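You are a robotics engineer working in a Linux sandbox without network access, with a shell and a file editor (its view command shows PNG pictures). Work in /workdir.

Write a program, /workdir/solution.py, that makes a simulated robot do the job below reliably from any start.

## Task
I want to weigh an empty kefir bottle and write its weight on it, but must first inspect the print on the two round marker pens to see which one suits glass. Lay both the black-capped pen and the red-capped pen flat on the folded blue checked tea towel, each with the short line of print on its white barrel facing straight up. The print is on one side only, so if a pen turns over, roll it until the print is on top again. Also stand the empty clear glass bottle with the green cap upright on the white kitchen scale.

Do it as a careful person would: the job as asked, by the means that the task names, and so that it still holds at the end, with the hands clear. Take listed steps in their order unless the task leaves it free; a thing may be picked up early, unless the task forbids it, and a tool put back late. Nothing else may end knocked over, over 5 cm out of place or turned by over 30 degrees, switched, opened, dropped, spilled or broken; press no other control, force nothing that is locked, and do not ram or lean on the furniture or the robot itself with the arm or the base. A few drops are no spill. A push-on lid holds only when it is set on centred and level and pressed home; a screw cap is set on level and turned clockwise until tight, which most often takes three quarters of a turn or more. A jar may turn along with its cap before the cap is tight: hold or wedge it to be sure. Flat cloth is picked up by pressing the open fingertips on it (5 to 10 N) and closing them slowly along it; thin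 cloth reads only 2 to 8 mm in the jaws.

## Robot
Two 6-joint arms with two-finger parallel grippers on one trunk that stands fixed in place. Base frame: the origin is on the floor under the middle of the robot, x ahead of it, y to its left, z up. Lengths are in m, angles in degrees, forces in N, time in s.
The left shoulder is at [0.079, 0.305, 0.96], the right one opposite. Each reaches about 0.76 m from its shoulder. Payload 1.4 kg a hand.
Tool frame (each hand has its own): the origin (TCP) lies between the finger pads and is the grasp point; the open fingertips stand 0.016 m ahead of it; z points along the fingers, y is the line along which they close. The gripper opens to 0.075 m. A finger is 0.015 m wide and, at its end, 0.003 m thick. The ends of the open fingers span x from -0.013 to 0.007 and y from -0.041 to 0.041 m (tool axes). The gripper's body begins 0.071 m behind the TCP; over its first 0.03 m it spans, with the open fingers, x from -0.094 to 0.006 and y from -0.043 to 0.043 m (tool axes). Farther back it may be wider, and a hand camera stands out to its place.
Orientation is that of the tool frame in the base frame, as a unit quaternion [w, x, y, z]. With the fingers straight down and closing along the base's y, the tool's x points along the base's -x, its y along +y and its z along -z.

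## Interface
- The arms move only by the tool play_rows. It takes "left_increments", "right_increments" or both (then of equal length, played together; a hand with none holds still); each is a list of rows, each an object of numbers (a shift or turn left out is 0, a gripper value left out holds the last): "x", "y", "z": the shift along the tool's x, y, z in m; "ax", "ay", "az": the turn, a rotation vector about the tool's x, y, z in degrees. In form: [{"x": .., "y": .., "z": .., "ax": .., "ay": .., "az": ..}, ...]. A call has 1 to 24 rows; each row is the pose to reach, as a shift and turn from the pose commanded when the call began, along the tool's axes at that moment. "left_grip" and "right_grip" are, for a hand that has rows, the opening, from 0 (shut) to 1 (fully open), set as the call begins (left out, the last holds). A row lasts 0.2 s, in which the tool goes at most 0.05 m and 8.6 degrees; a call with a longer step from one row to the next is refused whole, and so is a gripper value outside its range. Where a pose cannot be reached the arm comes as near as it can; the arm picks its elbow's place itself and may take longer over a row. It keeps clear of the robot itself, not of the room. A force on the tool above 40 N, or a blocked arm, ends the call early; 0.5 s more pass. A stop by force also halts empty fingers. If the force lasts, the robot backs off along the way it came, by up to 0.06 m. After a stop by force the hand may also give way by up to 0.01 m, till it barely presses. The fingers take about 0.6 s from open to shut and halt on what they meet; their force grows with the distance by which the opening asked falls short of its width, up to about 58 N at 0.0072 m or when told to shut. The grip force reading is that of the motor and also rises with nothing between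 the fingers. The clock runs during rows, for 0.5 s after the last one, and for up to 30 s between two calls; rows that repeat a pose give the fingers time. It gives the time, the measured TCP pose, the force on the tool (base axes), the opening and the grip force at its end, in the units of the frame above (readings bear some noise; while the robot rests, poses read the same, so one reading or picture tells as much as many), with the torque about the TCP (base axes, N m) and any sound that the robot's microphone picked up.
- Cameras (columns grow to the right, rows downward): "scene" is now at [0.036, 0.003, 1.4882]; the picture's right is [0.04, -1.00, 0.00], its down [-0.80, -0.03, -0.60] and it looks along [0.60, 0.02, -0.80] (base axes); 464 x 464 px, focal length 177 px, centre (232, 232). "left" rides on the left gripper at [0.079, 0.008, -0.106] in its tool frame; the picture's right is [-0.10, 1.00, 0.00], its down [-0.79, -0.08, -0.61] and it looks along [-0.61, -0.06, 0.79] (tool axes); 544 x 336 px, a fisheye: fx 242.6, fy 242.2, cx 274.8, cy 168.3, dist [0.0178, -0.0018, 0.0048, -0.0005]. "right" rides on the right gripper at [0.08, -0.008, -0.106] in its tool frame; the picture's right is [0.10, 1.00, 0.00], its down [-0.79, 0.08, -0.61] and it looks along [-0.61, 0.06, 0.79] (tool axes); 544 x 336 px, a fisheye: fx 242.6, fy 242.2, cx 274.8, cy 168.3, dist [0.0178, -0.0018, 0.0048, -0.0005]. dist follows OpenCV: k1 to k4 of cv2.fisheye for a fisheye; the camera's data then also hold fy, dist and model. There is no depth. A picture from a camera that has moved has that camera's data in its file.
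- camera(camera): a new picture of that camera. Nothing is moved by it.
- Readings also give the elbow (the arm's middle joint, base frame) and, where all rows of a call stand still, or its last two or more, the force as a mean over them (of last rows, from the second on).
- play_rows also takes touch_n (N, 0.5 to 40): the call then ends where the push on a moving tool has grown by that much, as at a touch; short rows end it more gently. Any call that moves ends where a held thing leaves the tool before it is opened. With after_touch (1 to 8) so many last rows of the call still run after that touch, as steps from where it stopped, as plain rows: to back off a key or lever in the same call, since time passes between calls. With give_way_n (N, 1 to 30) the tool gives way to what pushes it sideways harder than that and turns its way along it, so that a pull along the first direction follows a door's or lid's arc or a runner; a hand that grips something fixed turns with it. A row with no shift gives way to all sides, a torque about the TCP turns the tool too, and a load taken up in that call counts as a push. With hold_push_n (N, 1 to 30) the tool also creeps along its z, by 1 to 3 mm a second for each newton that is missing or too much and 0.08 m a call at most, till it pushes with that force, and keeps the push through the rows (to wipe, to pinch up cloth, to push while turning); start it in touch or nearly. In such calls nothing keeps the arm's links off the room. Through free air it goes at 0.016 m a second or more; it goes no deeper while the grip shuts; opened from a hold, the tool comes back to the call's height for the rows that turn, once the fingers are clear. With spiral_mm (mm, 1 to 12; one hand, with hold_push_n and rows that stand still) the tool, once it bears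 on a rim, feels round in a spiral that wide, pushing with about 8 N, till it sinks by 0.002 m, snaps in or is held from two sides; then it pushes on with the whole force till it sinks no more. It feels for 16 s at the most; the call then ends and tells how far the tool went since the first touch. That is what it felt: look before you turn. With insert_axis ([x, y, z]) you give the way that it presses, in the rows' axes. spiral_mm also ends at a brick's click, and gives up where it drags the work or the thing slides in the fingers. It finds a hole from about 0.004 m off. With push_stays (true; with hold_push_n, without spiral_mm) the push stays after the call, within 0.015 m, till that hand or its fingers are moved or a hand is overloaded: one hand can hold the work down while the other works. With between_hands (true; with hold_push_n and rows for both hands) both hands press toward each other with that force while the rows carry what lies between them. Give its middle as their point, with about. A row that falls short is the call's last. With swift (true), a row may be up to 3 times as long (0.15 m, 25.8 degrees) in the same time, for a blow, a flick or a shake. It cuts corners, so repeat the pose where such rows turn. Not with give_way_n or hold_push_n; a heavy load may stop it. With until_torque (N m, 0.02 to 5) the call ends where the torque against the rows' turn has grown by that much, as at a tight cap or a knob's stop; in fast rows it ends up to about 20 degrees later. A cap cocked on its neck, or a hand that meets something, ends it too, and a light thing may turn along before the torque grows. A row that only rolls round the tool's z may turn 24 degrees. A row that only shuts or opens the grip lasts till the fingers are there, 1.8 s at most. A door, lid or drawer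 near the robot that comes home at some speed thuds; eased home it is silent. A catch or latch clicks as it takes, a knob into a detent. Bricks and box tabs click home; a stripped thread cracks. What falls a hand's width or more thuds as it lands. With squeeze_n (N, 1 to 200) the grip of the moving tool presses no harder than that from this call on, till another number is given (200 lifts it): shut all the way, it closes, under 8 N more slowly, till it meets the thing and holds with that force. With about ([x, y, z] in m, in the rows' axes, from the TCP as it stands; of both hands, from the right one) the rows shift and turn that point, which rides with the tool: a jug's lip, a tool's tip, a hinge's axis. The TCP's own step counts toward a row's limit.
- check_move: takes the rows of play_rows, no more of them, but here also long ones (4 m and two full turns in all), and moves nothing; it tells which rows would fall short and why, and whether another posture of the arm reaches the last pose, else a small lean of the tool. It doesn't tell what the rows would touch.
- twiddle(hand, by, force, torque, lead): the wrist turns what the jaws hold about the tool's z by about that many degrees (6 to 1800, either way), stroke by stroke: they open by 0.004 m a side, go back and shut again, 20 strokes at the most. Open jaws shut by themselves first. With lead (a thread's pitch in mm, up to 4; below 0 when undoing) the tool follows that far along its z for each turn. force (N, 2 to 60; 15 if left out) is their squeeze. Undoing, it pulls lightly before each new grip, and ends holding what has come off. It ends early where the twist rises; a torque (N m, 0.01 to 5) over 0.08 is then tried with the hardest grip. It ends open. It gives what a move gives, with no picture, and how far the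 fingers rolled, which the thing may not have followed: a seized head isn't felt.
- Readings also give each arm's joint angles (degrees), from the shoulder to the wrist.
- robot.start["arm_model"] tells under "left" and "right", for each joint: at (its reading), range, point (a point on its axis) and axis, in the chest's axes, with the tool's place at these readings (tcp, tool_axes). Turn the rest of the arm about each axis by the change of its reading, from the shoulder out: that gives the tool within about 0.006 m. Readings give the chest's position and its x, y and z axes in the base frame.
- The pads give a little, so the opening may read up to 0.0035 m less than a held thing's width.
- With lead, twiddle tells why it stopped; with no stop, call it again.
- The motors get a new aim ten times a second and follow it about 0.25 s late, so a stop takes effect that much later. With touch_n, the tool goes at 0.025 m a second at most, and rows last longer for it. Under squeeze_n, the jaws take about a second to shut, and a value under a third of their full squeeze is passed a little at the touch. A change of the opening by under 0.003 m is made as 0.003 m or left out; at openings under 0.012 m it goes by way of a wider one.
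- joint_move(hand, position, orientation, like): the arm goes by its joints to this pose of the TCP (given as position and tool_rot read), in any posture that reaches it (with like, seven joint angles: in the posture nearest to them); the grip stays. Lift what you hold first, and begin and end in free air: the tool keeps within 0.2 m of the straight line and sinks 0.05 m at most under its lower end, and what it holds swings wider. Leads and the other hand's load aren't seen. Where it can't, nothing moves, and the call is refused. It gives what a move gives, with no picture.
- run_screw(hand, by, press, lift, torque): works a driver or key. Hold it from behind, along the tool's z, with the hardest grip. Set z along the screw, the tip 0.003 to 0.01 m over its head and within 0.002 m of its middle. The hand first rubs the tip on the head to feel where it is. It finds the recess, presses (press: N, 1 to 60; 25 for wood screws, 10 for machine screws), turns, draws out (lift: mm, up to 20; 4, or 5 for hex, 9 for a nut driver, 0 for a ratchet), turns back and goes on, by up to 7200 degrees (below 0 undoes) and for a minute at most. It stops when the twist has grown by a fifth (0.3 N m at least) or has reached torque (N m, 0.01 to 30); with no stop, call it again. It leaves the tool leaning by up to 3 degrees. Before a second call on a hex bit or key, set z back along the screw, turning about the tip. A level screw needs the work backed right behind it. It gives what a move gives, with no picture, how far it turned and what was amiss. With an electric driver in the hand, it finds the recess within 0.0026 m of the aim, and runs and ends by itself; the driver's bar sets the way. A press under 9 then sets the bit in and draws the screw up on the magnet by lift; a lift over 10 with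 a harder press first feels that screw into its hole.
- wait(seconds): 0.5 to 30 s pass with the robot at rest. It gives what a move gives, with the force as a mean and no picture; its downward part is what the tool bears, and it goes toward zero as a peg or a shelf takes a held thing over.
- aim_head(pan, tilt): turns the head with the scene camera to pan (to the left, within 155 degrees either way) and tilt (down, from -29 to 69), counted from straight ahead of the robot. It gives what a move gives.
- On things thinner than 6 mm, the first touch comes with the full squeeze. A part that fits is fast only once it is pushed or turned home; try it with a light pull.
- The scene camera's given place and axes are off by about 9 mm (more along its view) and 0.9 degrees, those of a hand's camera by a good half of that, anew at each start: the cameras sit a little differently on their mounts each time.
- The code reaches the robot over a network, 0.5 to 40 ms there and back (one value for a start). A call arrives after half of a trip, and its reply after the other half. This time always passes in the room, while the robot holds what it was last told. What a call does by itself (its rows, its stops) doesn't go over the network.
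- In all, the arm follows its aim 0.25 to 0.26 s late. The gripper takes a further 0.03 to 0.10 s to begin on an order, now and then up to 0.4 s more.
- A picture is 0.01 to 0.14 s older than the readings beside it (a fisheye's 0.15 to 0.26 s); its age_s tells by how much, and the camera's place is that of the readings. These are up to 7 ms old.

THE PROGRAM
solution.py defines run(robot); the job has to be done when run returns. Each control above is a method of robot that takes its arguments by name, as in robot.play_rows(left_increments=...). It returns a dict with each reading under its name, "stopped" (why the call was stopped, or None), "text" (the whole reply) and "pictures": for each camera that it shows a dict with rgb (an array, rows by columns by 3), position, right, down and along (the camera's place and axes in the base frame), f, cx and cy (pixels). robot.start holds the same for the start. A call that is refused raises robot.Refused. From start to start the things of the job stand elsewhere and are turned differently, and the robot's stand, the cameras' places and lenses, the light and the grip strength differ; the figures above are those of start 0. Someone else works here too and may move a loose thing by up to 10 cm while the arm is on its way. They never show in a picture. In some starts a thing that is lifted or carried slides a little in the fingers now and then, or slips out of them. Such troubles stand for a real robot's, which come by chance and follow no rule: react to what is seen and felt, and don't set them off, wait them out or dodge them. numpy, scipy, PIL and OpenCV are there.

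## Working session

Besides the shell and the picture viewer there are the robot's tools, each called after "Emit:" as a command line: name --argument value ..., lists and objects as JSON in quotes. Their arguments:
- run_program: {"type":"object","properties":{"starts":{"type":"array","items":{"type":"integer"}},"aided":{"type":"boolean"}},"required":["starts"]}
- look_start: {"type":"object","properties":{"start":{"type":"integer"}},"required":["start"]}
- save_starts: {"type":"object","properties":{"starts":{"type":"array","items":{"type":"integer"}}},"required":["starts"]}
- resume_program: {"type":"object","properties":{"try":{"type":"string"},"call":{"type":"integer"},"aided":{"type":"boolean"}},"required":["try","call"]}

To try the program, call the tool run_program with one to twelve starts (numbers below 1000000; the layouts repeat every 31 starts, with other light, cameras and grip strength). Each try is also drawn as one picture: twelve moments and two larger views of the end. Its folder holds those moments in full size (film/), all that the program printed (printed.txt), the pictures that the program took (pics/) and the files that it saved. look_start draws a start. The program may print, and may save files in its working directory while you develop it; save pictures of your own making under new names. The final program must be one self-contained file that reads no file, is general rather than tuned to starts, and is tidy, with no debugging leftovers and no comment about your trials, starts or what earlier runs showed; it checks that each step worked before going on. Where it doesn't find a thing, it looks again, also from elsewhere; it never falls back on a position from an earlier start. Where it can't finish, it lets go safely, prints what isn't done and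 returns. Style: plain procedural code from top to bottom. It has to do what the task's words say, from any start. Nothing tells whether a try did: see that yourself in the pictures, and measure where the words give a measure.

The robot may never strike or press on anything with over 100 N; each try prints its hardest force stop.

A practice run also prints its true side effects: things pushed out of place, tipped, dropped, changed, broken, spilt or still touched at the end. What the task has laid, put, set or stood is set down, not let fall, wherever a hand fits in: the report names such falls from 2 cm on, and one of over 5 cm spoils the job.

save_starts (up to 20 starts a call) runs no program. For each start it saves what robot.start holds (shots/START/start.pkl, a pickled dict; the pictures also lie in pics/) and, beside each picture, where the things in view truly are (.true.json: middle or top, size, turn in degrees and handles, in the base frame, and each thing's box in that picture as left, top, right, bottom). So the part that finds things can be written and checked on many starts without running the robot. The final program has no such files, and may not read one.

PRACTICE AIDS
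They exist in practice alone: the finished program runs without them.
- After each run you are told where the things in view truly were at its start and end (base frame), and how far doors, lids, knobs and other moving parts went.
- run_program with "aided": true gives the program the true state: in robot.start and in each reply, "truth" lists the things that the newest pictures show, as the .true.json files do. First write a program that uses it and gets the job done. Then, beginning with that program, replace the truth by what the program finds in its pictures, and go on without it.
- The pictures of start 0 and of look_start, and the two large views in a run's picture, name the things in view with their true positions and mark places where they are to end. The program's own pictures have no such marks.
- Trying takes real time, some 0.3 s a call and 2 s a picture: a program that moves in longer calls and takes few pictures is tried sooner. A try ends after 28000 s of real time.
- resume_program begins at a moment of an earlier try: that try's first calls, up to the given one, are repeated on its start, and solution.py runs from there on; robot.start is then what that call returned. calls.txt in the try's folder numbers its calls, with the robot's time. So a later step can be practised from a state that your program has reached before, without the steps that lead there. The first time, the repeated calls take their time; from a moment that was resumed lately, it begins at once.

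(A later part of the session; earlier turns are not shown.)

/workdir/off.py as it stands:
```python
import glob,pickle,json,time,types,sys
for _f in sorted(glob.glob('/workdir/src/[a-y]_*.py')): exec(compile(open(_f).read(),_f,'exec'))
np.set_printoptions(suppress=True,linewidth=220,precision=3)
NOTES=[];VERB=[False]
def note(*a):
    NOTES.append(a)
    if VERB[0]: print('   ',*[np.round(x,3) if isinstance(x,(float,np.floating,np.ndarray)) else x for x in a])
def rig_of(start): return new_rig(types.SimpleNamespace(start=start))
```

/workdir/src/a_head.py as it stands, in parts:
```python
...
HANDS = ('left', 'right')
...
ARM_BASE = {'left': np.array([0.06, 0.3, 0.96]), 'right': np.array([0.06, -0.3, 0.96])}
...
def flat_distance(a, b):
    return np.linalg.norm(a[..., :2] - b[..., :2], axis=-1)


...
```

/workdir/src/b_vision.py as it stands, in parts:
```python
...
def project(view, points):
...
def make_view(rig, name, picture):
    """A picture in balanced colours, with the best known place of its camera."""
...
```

Emit:
run_program --starts '[0,3,7,16]' --aided true

```text
start 0: the program ran to its end; ended at 141 s after 91 calls; force stops 0; side effects: none; picture: runs/006_start0/film.png
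truly, at the start (base frame, m): marker pen middle [0.52, -0.295, 0.919], turned 150.0 degrees; folded tea towel middle [0.483, -0.108, 0.918], turned -101.0 degrees; marker pen middle [0.527, 0.081, 0.919], turned -12.0 degrees; glass bottle middle [0.715, 0.066, 1.023], turned -92.0 degrees; kitchen scale pan top [0.538, 0.22, 0.928], turned -90.0 degrees; kitchen scale tare button middle [0.434, 0.165, 0.929], slid to -0.0 (shut 0.0, open 0.002); kitchen scale middle [0.52, 0.22, 0.919], turned -90.0 degrees; top left unit drawer middle [0.577, 0.45, 0.786], slid to 0.0 (shut 0.0, open 0.475); second left unit drawer middle [0.577, 0.45, 0.641], slid to 0.0 (shut 0.0, open 0.475); right middle cupboard door middle [0.379, -0.449, 0.515], turned to 0.0 degrees (shut 0.0, open 108.0); kitchen timer middle [0.66, 0.54, 0.927], turned -80.0 degrees; dial middle [0.66, 0.54, 0.958], turned to 0.0 degrees (shut 0.0, open 355.0); muslin jar cover middle [0.73, -0.44, 0.91], its own corners [[0.635, -0.378, 0.91], [0.668, -0.535, 0.91], [0.825, -0.502, 0.91], [0.792, -0.345, 0.91]], 100% lying open
truly, at the end (base frame, m): marker pen middle [0.476, -0.129, 0.936], turned 155.0 degrees; folded tea towel middle [0.484, -0.108, 0.918], turned -101.0 degrees; marker pen middle [0.492, -0.09, 0.936], turned -24.0 degrees; glass bottle middle [0.715, 0.066, 1.023], turned -92.0 degrees; kitchen scale pan top [0.538, 0.22, 0.928], turned -90.0 degrees; wooden spoon middle [0.42, -0.85, 0.918], turned -90.0 degrees; dial middle [0.66, 0.54, 0.958], turned to 0.0 degrees (shut 0.0, open 355.0); kitchen scale middle [0.52, 0.22, 0.919], turned -90.0 degrees; top left unit drawer middle [0.577, 0.45, 0.786], slid to 0.0 (shut 0.0, open 0.475); kitchen timer middle [0.66, 0.54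, 0.927], turned -80.0 degrees
truly, parts that move: kitchen scale tare button slides from 0 (shut) to 2 (open) mm: -0 at the start, -0 to -0 on the way, -0 at the end; top left unit drawer slides from 0 (shut) to 475 (open) mm: 0 at the start, 0 to 0 on the way, 0 at the end; second left unit drawer slides from 0 (shut) to 475 (open) mm: 0 at the start, 0 to 0 on the way, 0 at the end; right middle cupboard door turns from 0 (shut) to 108 (open) degrees: 0 at the start, 0 to 0 on the way, 0 at the end; dial turns from 0 (shut) to 355 (open) degrees: 0 at the start, 0 to 0 on the way, 0 at the end; left middle cupboard door turns from 0 (shut) to 108 (open) degrees: 0 at the start, 0 to 0 on the way, 0 at the end
black True
red True

start 3: the program ran to its end; ended at 340 s after 243 calls; force stops 0; side effects: none; picture: runs/006_start3/film.png
truly, at the start (base frame, m): marker pen middle [0.482, -0.401, 0.919], turned -156.0 degrees; folded tea towel middle [0.614, -0.146, 0.918], turned 27.0 degrees; marker pen middle [0.459, -0.023, 0.919], turned 101.0 degrees; glass bottle middle [0.7, 0.02, 1.023], turned -90.0 degrees; kitchen scale pan top [0.588, 0.17, 0.928], turned -90.0 degrees; kitchen scale tare button middle [0.484, 0.115, 0.929], slid to -0.0 (shut 0.0, open 0.002); kitchen scale middle [0.57, 0.17, 0.919], turned -90.0 degrees; top left unit drawer middle [0.627, 0.4, 0.786], slid to 0.0 (shut 0.0, open 0.475); right middle cupboard door middle [0.429, -0.499, 0.515], turned to 0.0 degrees (shut 0.0, open 108.0); wooden spoon middle [0.47, -0.9, 0.918], turned -90.0 degrees; second left unit drawer middle [0.627, 0.4, 0.641], slid to 0.0 (shut 0.0, open 0.475); kitchen timer middle [0.71, 0.49, 0.927], turned -80.0 degrees
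truly, at the end (base frame, m): marker pen middle [0.482, -0.401, 0.919], turned -156.0 degrees; folded tea towel middle [0.614, -0.147, 0.918], turned 26.0 degrees; marker pen middle [0.6, -0.13, 0.936], turned 24.0 degrees; glass bottle middle [0.7, 0.02, 1.023], turned -90.0 degrees; kitchen scale pan top [0.588, 0.17, 0.928], turned -90.0 degrees
truly, parts that move: kitchen scale tare button slides from 0 (shut) to 2 (open) mm: -0 at the start, -0 to -0 on the way, -0 at the end; top left unit drawer slides from 0 (shut) to 475 (open) mm: 0 at the start, 0 to 0 on the way, 0 at the end; right middle cupboard door turns from 0 (shut) to 108 (open) degrees: 0 at the start, 0 to 0 on the way, 0 at the end; second left unit drawer slides from 0 (shut) to 475 (open) mm: 0 at the start, 0 to 0 on the way, 0 at the end; dial turns from 0 (shut) to 355 (open) degrees: 0 at the start, 0 to 0 on the way, 0 at the end; left middle cupboard door turns from 0 (shut) to 108 (open) degrees: 0 at the start, 0 to 0 on the way, 0 at the end
black False
red True

start 7: the program ran to its end; ended at 123 s after 84 calls; force stops 0; side effects: none; picture: runs/006_start7/film.png
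truly, at the start (base frame, m): marker pen middle [0.524, -0.344, 0.919], turned -70.0 degrees; folded tea towel middle [0.512, -0.054, 0.918], turned -168.0 degrees; marker pen middle [0.483, 0.123, 0.919], turned -38.0 degrees; glass bottle middle [0.685, 0.044, 1.023], turned -17.0 degrees; kitchen scale pan top [0.538, 0.27, 0.928], turned -90.0 degrees; kitchen scale tare button middle [0.434, 0.215, 0.929], slid to -0.0 (shut 0.0, open 0.002); kitchen scale middle [0.52, 0.27, 0.919], turned -90.0 degrees; wooden spoon middle [0.42, -0.8, 0.918], turned -90.0 degrees; top left unit drawer middle [0.577, 0.5, 0.786], slid to 0.0 (shut 0.0, open 0.475); small glass bowl middle [0.73, 0.22, 0.939], turned -90.0 degrees
truly, at the end (base frame, m): marker pen middle [0.509, -0.077, 0.936], turned -13.0 degrees; folded tea towel middle [0.513, -0.052, 0.918], turned -168.0 degrees; marker pen middle [0.516, -0.034, 0.936], turned -12.0 degrees; glass bottle middle [0.685, 0.044, 1.023], turned -17.0 degrees; kitchen scale pan top [0.538, 0.27, 0.928], turned -90.0 degrees; wooden spoon middle [0.42, -0.8, 0.918], turned -90.0 degrees; kitchen scale middle [0.52, 0.27, 0.919], turned -90.0 degrees; top left unit drawer middle [0.577, 0.5, 0.786], slid to 0.0 (shut 0.0, open 0.475); dial middle [0.66, 0.59, 0.958], turned to 0.0 degrees (shut 0.0, open 355.0); kitchen timer middle [0.66, 0.59, 0.927], turned -80.0 degrees
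truly, parts that move: kitchen scale tare button slides from 0 (shut) to 2 (open) mm: -0 at the start, -0 to -0 on the way, -0 at the end; top left unit drawer slides from 0 (shut) to 475 (open) mm: 0 at the start, 0 to 0 on the way, 0 at the end; dial turns from 0 (shut) to 355 (open) degrees: 0 at the start, 0 to 0 on the way, 0 at the end; right middle cupboard door turns from 0 (shut) to 108 (open) degrees: 0 at the start, 0 to 0 on the way, 0 at the end; left middle cupboard door turns from 0 (shut) to 108 (open) degrees: 0 at the start, 0 to 0 on the way, 0 at the end
black True
red True

start 16: the program ran to its end; ended at 264 s after 201 calls; force stops 0; side effects: none; picture: runs/006_start16/film.png
truly, at the start (base frame, m): marker pen middle [0.552, -0.337, 0.919], turned -117.0 degrees; folded tea towel middle [0.575, -0.141, 0.918], turned -152.0 degrees; marker pen middle [0.564, 0.128, 0.919], turned 9.0 degrees; glass bottle middle [0.727, 0.102, 1.023], turned 61.0 degrees; kitchen scale pan top [0.588, 0.27, 0.928], turned -90.0 degrees; kitchen scale tare button middle [0.484, 0.215, 0.929], slid to -0.0 (shut 0.0, open 0.002); kitchen scale middle [0.57, 0.27, 0.919], turned -90.0 degrees; top left unit drawer middle [0.627, 0.5, 0.786], slid to 0.0 (shut 0.0, open 0.475); right middle cupboard door middle [0.429, -0.399, 0.515], turned to 0.0 degrees (shut 0.0, open 108.0)
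truly, at the end (base frame, m): marker pen middle [0.569, -0.112, 0.936], turned -156.0 degrees; folded tea towel middle [0.581, -0.137, 0.918], turned -152.0 degrees; marker pen middle [0.594, -0.16, 0.936], turned 24.0 degrees; glass bottle middle [0.727, 0.102, 1.023], turned 61.0 degrees; kitchen scale pan top [0.588, 0.27, 0.928], turned -90.0 degrees; wooden spoon middle [0.47, -0.8, 0.918], turned -90.0 degrees; kitchen scale tare button middle [0.484, 0.215, 0.929], slid to -0.0 (shut 0.0, open 0.002); kitchen scale middle [0.57, 0.27, 0.919], turned -90.0 degrees; top left unit drawer middle [0.627, 0.5, 0.786], slid to 0.0 (shut 0.0, open 0.475)
truly, parts that move: kitchen scale tare button slides from 0 (shut) to 2 (open) mm: -0 at the start, -0 to -0 on the way, -0 at the end; top left unit drawer slides from 0 (shut) to 475 (open) mm: 0 at the start, 0 to 0 on the way, 0 at the end; right middle cupboard door turns from 0 (shut) to 108 (open) degrees: 0 at the start, 0 to 0 on the way, 0 at the end; left middle cupboard door turns from 0 (shut) to 108 (open) degrees: 0 at the start, 0 to 0 on the way, 0 at the end
black True
red True
```

```bash
cd /workdir; cat > nn.sh <<'EOF'
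#!/bin/bash
# nn.sh rundir pattern : condensed notes
grep -E "$2" runs/$1/notes.txt | sed -E -e 's/ tow\[[^]]*\] y-?[0-9]+ t[0-9]+//' -e 's/ bot\[[^]]*\] y-?[0-9]+ t0//' -e 's/0\.0000/0/g' -e 's/([ [-])0\./\1./g' -e 's/,//g'| cut -c1-${3:-170}
EOF
chmod +x nn.sh; ./nn.sh 006_start3 "CAM|held|laying|plan|STOP| pen |locate|spot|mount|level" | head -60
```

```text
5 9.7 CAM scene pen[.482 -.401 .919] y-156 t0 pen[.459 -.023 .919] y101 t0
6 9.7 CAM scene pen[.482 -.401 .919] y-156 t0 pen[.459 -.023 .919] y101 t0
6 9.7 spot black .8693 [.4852 -.4067] 201
6 9.7 spot red .8388 [.4564 -.01304] 102
9 18.9 CAM left pen[.482 -.401 .919] y-156 t0 pen[.459 -.023 .919] y101 t0
9 18.9 mount left [6.456 6.977 1.695] [.0984 .1973 -.09893] .9759
9 18.9 locate left 678 [-7.337 15.75 7.578] [-2.021 -.09688 -2.469]
13 27.5 CAM right pen[.482 -.401 .919] y-156 t0 pen[.459 -.023 .919] y101 t0
13 27.5 mount right [6.937 -.2744 -8.17] [-.306 .2483 .303] .9337
13 27.5 locate right 1103 [-6.347 -2.815 6.798] [-.8414 .9257 3.288]
14 31.0 level [-.2925 .5638]
14 31.0 locate left 663 [-14.4 11.38 5.697] [-1.852 -.05385 -2.568]
14 31.0 spot red .9528 [.4478 -.01931] 100
14 31.0 pen [.4478 -.01683 .9188] 100.9 pitch -.197 stretch 1.028 fit 1 roll 6.465
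14 31.0 locate right 1082 [-13.58 -4.64 7.097] [-.7805 1.239 2.941]
14 31.0 spot black .9204 [.4762 -.4069] 207
14 31.0 pen [.4745 -.4075 .9188] -155.5 pitch -.1577 stretch 1.029 fit 1 roll -2.574
14 31.0 locate left 634 [-22.14 7.949 1.001] [-1.846 -.07745 -2.566]
14 31.0 locate right 1049 [-21.33 5.457 1.746] [-.7772 1.238 2.946]
15 31.0 CAM scene pen[.482 -.401 .919] y-156 t0 pen[.459 -.023 .919] y101 t0
15 31.0 spot black .8552 [.4666 -.3964] 202
15 31.0 spot red .8239 [.437 -.01788] 101
15 31.0 plan black cost=3.777 hand=right grip=[180 38 0 0] goal=towel centre=[.6041 -.1569 .9352] heading=216
18 43.0 CAM right pen[.482 -.401 .919] y-156 t0 pen[.459 -.023 .919] y101 t0
18 43.0 locate right 751 [-24.08 4.981 -.4774] [-.8956 .6768 3.47]
18 43.0 spot black .8946 [.4709 -.3919] 205
18 43.0 pen [.4636 -.3964 .9185] -155.6 pitch .3507 stretch 1 fit 1 roll -2.781
22 47.5 CAM right pen[.482 -.401 .919] y-156 t0 pen[.459 -.023 .919] y101 t0
22 47.5 locate right 455 [-23.03 7.446 -.1785] [-1.285 .5474 3.149]
22 47.5 pen [.4635 -.3964 .9187] -155.6 pitch .5068 stretch 1 fit .9125 roll .6552
26 51.8 CAM right pen[.482 -.401 .919] y-156 t0 pen[.459 -.023 .919] y101 t0
26 51.8 locate right 204 [-23.32 6.388 -.4492] [-1.153 .5487 3.339]
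26 51.8 pen [.4637 -.3961 .9188] -155.1 pitch .163 stretch 1 fit .4875 roll -2.097
30 58.5 CAM scene pen[.482 -.401 .919] y-156 t0 pen[.459 -.023 .919] y101 t0
30 58.5 spot black .8511 [.4666 -.3964] 202
30 58.5 spot red .8381 [.437 -.01788] 101
30 58.5 plan black cost=3.703 hand=right grip=[180 38 0 0] goal=towel centre=[.5999 -.1593 .9352] heading=204
33 66.3 CAM right pen[.482 -.401 .919] y-156 t0 pen[.459 -.023 .919] y101 t0
33 66.3 locate right 780 [-23.93 4.969 -.4704] [-.8924 .708 3.355]
33 66.3 spot black .9093 [.4717 -.3937] 204
33 66.3 pen [.4635 -.3964 .9185] -155.6 pitch .2822 stretch 1 fit 1 roll -1.568
39 73.0 CAM right pen[.482 -.401 .919] y-156 t0 pen[.459 -.023 .919] y101 t0
39 73.0 locate right 435 [-23.46 5.88 -.05964] [-1.058 .5146 3.399]
39 73.0 pen [.4638 -.3963 .9187] -155.7 pitch .4643 stretch 1 fit .9375 roll 1.462
43 77.0 CAM right pen[.482 -.401 .919] y-156 t0 pen[.459 -.023 .919] y101 t0
43 77.0 locate right 230 [-23.48 5.187 -.2588] [-1.001 .5472 3.471]
43 77.0 pen [.4637 -.3963 .9189] -155.3 pitch .2007 stretch 1 fit .5375 roll -1.505
47 83.8 CAM scene pen[.482 -.401 .919] y-156 t0 pen[.459 -.023 .919] y101 t0
47 83.8 spot black .854 [.4665 -.3964] 202
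47 83.8 spot red .8328 [.437 -.01788] 101
47 83.8 plan black cost=3.703 hand=right grip=[180 38 0 0] goal=towel centre=[.5999 -.1593 .9352] heading=204
50 91.7 CAM right pen[.482 -.401 .919] y-156 t0 pen[.459 -.023 .919] y101 t0
50 91.7 locate right 784 [-24.19 5.125 -.1814] [-.9978 .6117 3.387]
50 91.7 spot black .9199 [.4717 -.3936] 204
50 91.7 pen [.4635 -.3964 .9185] -155.7 pitch .3228 stretch 1 fit 1 roll -1.245
54 96.3 CAM right pen[.482 -.401 .919] y-156 t0 pen[.459 -.023 .919] y101 t0
54 96.3 locate right 446 [-23.15 7.415 -.3482] [-1.296 .5091 3.194]
54 96.3 pen [.4636 -.3964 .9187] -155.6 pitch .4197 stretch 1 fit .9 roll 1.315
59 101.5 CAM right pen[.482 -.401 .919] y-156 t0 pen[.459 -.023 .919] y101 t0
59 101.5 locate right 194 [-23.3 6.338 -.5167] [-1.154 .5781 3.293]
```

```bash
cd /workdir && ./nn.sh 006_start16 "CAM (l|r)|held|laying|plan|STOP| pen " | head -100
```

```text
9 18.4 CAM left pen[.552 -.337 .919] y-117 t0 pen[.564 .128 .919] y9 t0
13 27.1 CAM right pen[.473 -.309 .92] y-146 t72 pen[.564 .128 .919] y9 t0
14 30.8 pen [.566 .1315 .9188] 9.027 pitch .08979 stretch 1.04 fit 1 roll 5.83
14 30.8 pen [.4729 -.3202 .9188] -145.5 pitch -.1096 stretch 1.035 fit 1 roll None
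15 30.8 plan black cost=2.749 hand=right grip=[180 34 0 0] goal=towel centre=[.5662 -.1649 .9352] heading=204
18 42.7 CAM right pen[.473 -.309 .92] y-146 t72 pen[.564 .128 .919] y9 t0
18 42.7 pen [.4578 -.3086 .9185] -145.7 pitch .2383 stretch 1 fit 1 roll None
21 46.3 CAM right pen[.473 -.309 .92] y-146 t72 pen[.564 .128 .919] y9 t0
21 46.3 pen [.4581 -.3085 .9187] -145.7 pitch .41 stretch 1 fit .975 roll None
25 50.0 CAM right pen[.473 -.309 .92] y-146 t72 pen[.564 .128 .919] y9 t0
25 50.0 pen [.4577 -.3093 .919] -145.5 pitch .3426 stretch 1 fit .875 roll -70.96
35 61.3 CAM right pen[.578 -.169 .955] y-156 t71 pen[.564 .128 .919] y9 t0
36 61.3 held [3.547 .3154 14.54] [3.603 0 14.85] pitch .5774 .6664 fit .75 roll -79.5
36 61.3 laying -79.5 35.94 lean -26.95
41 69.6 CAM right pen[.583 -.161 .936] y-156 t27 pen[.564 .128 .919] y9 t0
43 70.7 CAM right pen[.583 -.161 .936] y-157 t36 pen[.564 .128 .919] y9 t0
45 73.9 plan black cost=1.174 hand=right grip=[180 34 0 0] goal=towel centre=[.5662 -.1649 .9352] heading=204
49 77.5 CAM right pen[.583 -.161 .936] y-157 t36 pen[.564 .128 .919] y9 t0
49 77.5 pen [.568 -.1619 .935] -156.8 pitch .5094 stretch 1 fit 1 roll -42.64
53 82.3 CAM right pen[.583 -.161 .936] y-157 t36 pen[.564 .128 .919] y9 t0
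53 82.3 pen [.5679 -.1621 .9351] -156.6 pitch .5186 stretch 1 fit .95 roll -38.11
56 85.3 CAM right pen[.583 -.161 .936] y-157 t36 pen[.564 .128 .919] y9 t0
56 85.3 pen [.5678 -.1627 .9354] -156.5 pitch .5112 stretch 1 fit .8 roll -36.88
63 91.4 CAM right pen[.581 -.162 .955] y-156 t36 pen[.564 .128 .919] y9 t0
64 91.4 held [5.014 .2792 15] [4.234 -0 15.54] pitch .493 .5165 fit .7 roll -41.12
64 91.4 laying -41.12 .5295 lean -23.67
69 99.2 CAM right pen[.584 -.163 .936] y-156 t6 pen[.564 .128 .919] y9 t0
71 100.5 CAM right pen[.584 -.164 .936] y-156 t0 pen[.564 .128 .919] y9 t0
73 103.7 plan black cost=1.174 hand=right grip=[180 34 0 0] goal=towel centre=[.5662 -.1649 .9352] heading=204
77 107.2 CAM right pen[.582 -.157 .935] y-156 t36 pen[.564 .128 .919] y9 t0
77 107.2 pen [.5672 -.1588 .935] -156.4 pitch .4789 stretch 1 fit 1 roll 39.89
81 111.8 CAM right pen[.582 -.157 .935] y-156 t36 pen[.564 .128 .919] y9 t0
81 111.8 pen [.5672 -.1589 .9351] -156.4 pitch .5616 stretch 1 fit .9875 roll 40.44
84 114.9 CAM right pen[.582 -.157 .935] y-156 t36 pen[.564 .128 .919] y9 t0
84 114.9 pen [.5671 -.1589 .9354] -156.6 pitch .6948 stretch 1 fit .95 roll 41.53
92 122.5 CAM right pen[.581 -.158 .945] y-156 t36 pen[.564 .128 .919] y9 t0
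97 126.3 CAM right pen[.567 -.116 .955] y-156 t36 pen[.564 .128 .919] y9 t0
98 126.3 held [2.831 .3665 13.66] [2.897 -0 14.01] pitch .9415 .9195 fit .625 roll 35.9
98 126.3 laying 35.9 .4598 lean 19
103 134.2 CAM right pen[.566 -.112 .936] y-156 t1 pen[.564 .128 .919] y9 t0
105 135.4 CAM right pen[.567 -.112 .936] y-156 t0 pen[.564 .128 .919] y9 t0
107 138.7 plan black cost=1.174 hand=right grip=[180 34 0 0] goal=towel centre=[.5497 -.1146 .9352] heading=204
111 142.3 CAM right pen[.569 -.114 .936] y-156 t0 pen[.564 .128 .919] y9 t0
111 142.3 pen [.5539 -.1154 .935] -156.1 pitch .8196 stretch 1 fit 1 roll -1.126
113 147.3 plan red cost=6.617 hand=left grip=[0 34 0 0] goal=counter centre=[.46 .075 .9187] heading=30
116 156.7 CAM left pen[.569 -.114 .936] y-156 t0 pen[.564 .128 .919] y9 t0
116 156.7 pen [.5467 .1269 .9188] 9.193 pitch .06474 stretch 1 fit 1 roll .2655
120 161.3 CAM left pen[.569 -.114 .936] y-156 t0 pen[.564 .128 .919] y9 t0
120 161.3 pen [.5461 .1268 .9191] 9.226 pitch -.1021 stretch 1 fit 1 roll 2.162
123 164.2 CAM left pen[.569 -.114 .936] y-156 t0 pen[.564 .128 .919] y9 t0
123 164.2 pen [.5455 .1267 .9193] 9.049 pitch -.1975 stretch 1 fit 1 roll 1.124
138 178.8 CAM left pen[.569 -.114 .936] y-156 t0 pen[.478 .078 .943] y31 t2
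138 178.8 held [1.102 -.05587 10.51] [-.2641 0 11.61] pitch -1.775 -1.776 fit .5625 roll 7.248
138 178.8 laying 7.248 .3177 lean -5.939
143 183.9 CAM left pen[.569 -.114 .936] y-156 t0 pen[.479 .076 .92] y30 t6
145 185.2 CAM left pen[.569 -.114 .936] y-156 t0 pen[.479 .075 .919] y30 t0
147 188.2 plan red cost=3.378 hand=right grip=[0 38 0 0] goal=towel centre=[.5714 -.1619 .9352] heading=24
153 200.8 CAM right pen[.569 -.114 .936] y-156 t0 pen[.479 .075 .919] y30 t0
153 200.8 pen [.4622 .07424 .9186] 30.2 pitch -.03483 stretch 1 fit 1 roll -.8543
157 205.3 CAM right pen[.569 -.114 .936] y-156 t0 pen[.479 .075 .919] y30 t0
157 205.3 pen [.4615 .07388 .919] 30.03 pitch -.1816 stretch 1 fit .975 roll 2.621
162 210.2 CAM right pen[.569 -.114 .936] y-156 t0 pen[.479 .075 .919] y30 t0
162 210.2 pen [.4604 .07362 .9193] 30.14 pitch -.09606 stretch 1 fit .7875 roll 1.462
166 218.2 plan red cost=3.372 hand=right grip=[0 38 0 0] goal=towel centre=[.5714 -.1619 .9352] heading=24
170 229.0 CAM right pen[.569 -.114 .936] y-156 t0 pen[.479 .075 .919] y30 t0
170 229.0 pen [.4622 .07425 .9187] 30.16 pitch -.04828 stretch 1 fit 1 roll -.8516
174 233.7 CAM right pen[.569 -.114 .936] y-156 t0 pen[.479 .075 .919] y30 t0
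174 233.7 pen [.4616 .07385 .919] 30.08 pitch -.1436 stretch 1 fit .975 roll 2.467
177 236.3 CAM right pen[.569 -.114 .936] y-156 t0 pen[.479 .075 .919] y30 t0
177 236.3 pen [.4609 .07358 .9194] 30.08 pitch -.281 stretch 1 fit .875 roll .4048
184 245.8 CAM right pen[.569 -.114 .936] y-156 t0 pen[.588 -.158 .969] y24 t1
185 245.8 held [.848 .142 9.628] [-.3502 -0 11.36] pitch .2972 .4156 fit .525 roll 1.474
185 245.8 laying 1.474 .4841 lean -1.294
190 251.5 CAM right pen[.569 -.114 .936] y-156 t0 pen[.593 -.161 .936] y24 t1
192 252.7 CAM right pen[.57 -.113 .936] y-156 t0 pen[.594 -.161 .936] y24 t0
194 256.0 plan red cost=1.563 hand=right grip=[0 38 0 0] goal=towel centre=[.5714 -.1619 .9352] heading=24
198 258.8 CAM right pen[.569 -.112 .936] y-156 t0 pen[.594 -.16 .936] y24 t0
198 258.8 pen [.5804 -.1573 .9336] 24.96 pitch -3.331 stretch 1 fit .875 roll -.01344
```

```bash
cd /workdir && cat > t11.py <<'EOF'
from off import *
ims=[]
for s in range(0,31):
    d=pickle.load(open(f'shots/{s}/start.pkl','rb'));rig=rig_of(d);t=json.load(open(f'shots/{s}/pics/000_scene.true.json'))['things'];t={x['name']:x for x in t}
    sc=np.array(t['kitchen scale']['centre']);b=np.array(t['glass bottle']['centre']);pan=np.array(t['kitchen scale pan']['top'])
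    print(s,'bL %.3f bR %.3f panL %.3f panR %.3f'%tuple(flat_distance(p,ARM_BASE[h]) for p in (b,pan) for h in HANDS),(b-sc)[:2], 'towel d %.2f'%flat_distance(b,np.array(t['folded tea towel']['centre'])))
    v=make_view(rig,'scene',d['pictures']['scene']);p=project(v,sc+[.21,-.05,.03]).astype(int)
    ims.append(cv2.resize(d['pictures']['scene']['rgb'][p[1]-22:p[1]+22,p[0]-22:p[0]+22,::-1],None,fx=5,fy=5,interpolation=cv2.INTER_CUBIC))
cv2.imwrite('v/a1.png',np.vstack([np.hstack(ims[i:i+6]) for i in (0,6,12)]))
EOF
python3 t11.py
```

```text
0 bL 0.696 bR 0.750 panL 0.485 panR 0.706 [ 0.195 -0.154] towel d 0.29
1 bL 0.605 bR 0.661 panL 0.485 panR 0.706 [ 0.095 -0.161] towel d 0.24
2 bL 0.693 bR 0.734 panL 0.529 panR 0.777 [ 0.136 -0.221] towel d 0.25
3 bL 0.699 bR 0.716 panL 0.544 panR 0.707 [ 0.13 -0.15] towel d 0.19
4 bL 0.751 bR 0.712 panL 0.544 panR 0.707 [ 0.156 -0.218] towel d 0.25
5 bL 0.718 bR 0.633 panL 0.495 panR 0.670 [ 0.139 -0.265] towel d 0.23
6 bL 0.695 bR 0.767 panL 0.529 panR 0.777 [ 0.152 -0.182] towel d 0.25
7 bL 0.675 bR 0.713 panL 0.479 panR 0.744 [ 0.165 -0.226] towel d 0.20
8 bL 0.783 bR 0.730 panL 0.544 panR 0.707 [ 0.182 -0.236] towel d 0.24
9 bL 0.581 bR 0.639 panL 0.485 panR 0.706 [ 0.069 -0.161] towel d 0.17
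10 bL 0.728 bR 0.731 panL 0.534 panR 0.741 [ 0.155 -0.216] towel d 0.18
11 bL 0.771 bR 0.679 panL 0.544 panR 0.707 [ 0.142 -0.281] towel d 0.19
12 bL 0.697 bR 0.704 panL 0.479 panR 0.744 [ 0.173 -0.262] towel d 0.23
13 bL 0.658 bR 0.687 panL 0.485 panR 0.706 [ 0.141 -0.187] towel d 0.23
14 bL 0.690 bR 0.657 panL 0.495 panR 0.670 [ 0.142 -0.208] towel d 0.23
15 bL 0.695 bR 0.681 panL 0.485 panR 0.706 [ 0.159 -0.236] towel d 0.27
16 bL 0.696 bR 0.779 panL 0.529 panR 0.777 [ 0.157 -0.168] towel d 0.29
17 bL 0.709 bR 0.756 panL 0.485 panR 0.706 [ 0.206 -0.162] towel d 0.32
18 bL 0.741 bR 0.744 panL 0.544 panR 0.707 [ 0.169 -0.166] towel d 0.21
19 bL 0.614 bR 0.693 panL 0.429 panR 0.713 [ 0.166 -0.184] towel d 0.25
20 bL 0.708 bR 0.736 panL 0.485 panR 0.706 [ 0.196 -0.187] towel d 0.32
21 bL 0.764 bR 0.703 panL 0.495 panR 0.670 [ 0.206 -0.244] towel d 0.21
22 bL 0.618 bR 0.641 panL 0.534 panR 0.741 [ 0.043 -0.196] towel d 0.19
23 bL 0.653 bR 0.671 panL 0.495 panR 0.670 [ 0.13 -0.15] towel d 0.21
24 bL 0.752 bR 0.751 panL 0.529 panR 0.777 [ 0.179 -0.271] towel d 0.26
25 bL 0.721 bR 0.716 panL 0.544 panR 0.707 [ 0.143 -0.176] towel d 0.23
26 bL 0.729 bR 0.730 panL 0.485 panR 0.706 [ 0.205 -0.218] towel d 0.18
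27 bL 0.670 bR 0.661 panL 0.485 panR 0.706 [ 0.134 -0.231] towel d 0.18
28 bL 0.760 bR 0.700 panL 0.495 panR 0.670 [ 0.202 -0.243] towel d 0.22
29 bL 0.664 bR 0.703 panL 0.485 panR 0.706 [ 0.153 -0.175] towel d 0.29
30 bL 0.723 bR 0.838 panL 0.478 panR 0.783 [ 0.247 -0.17 ] towel d 0.30
```

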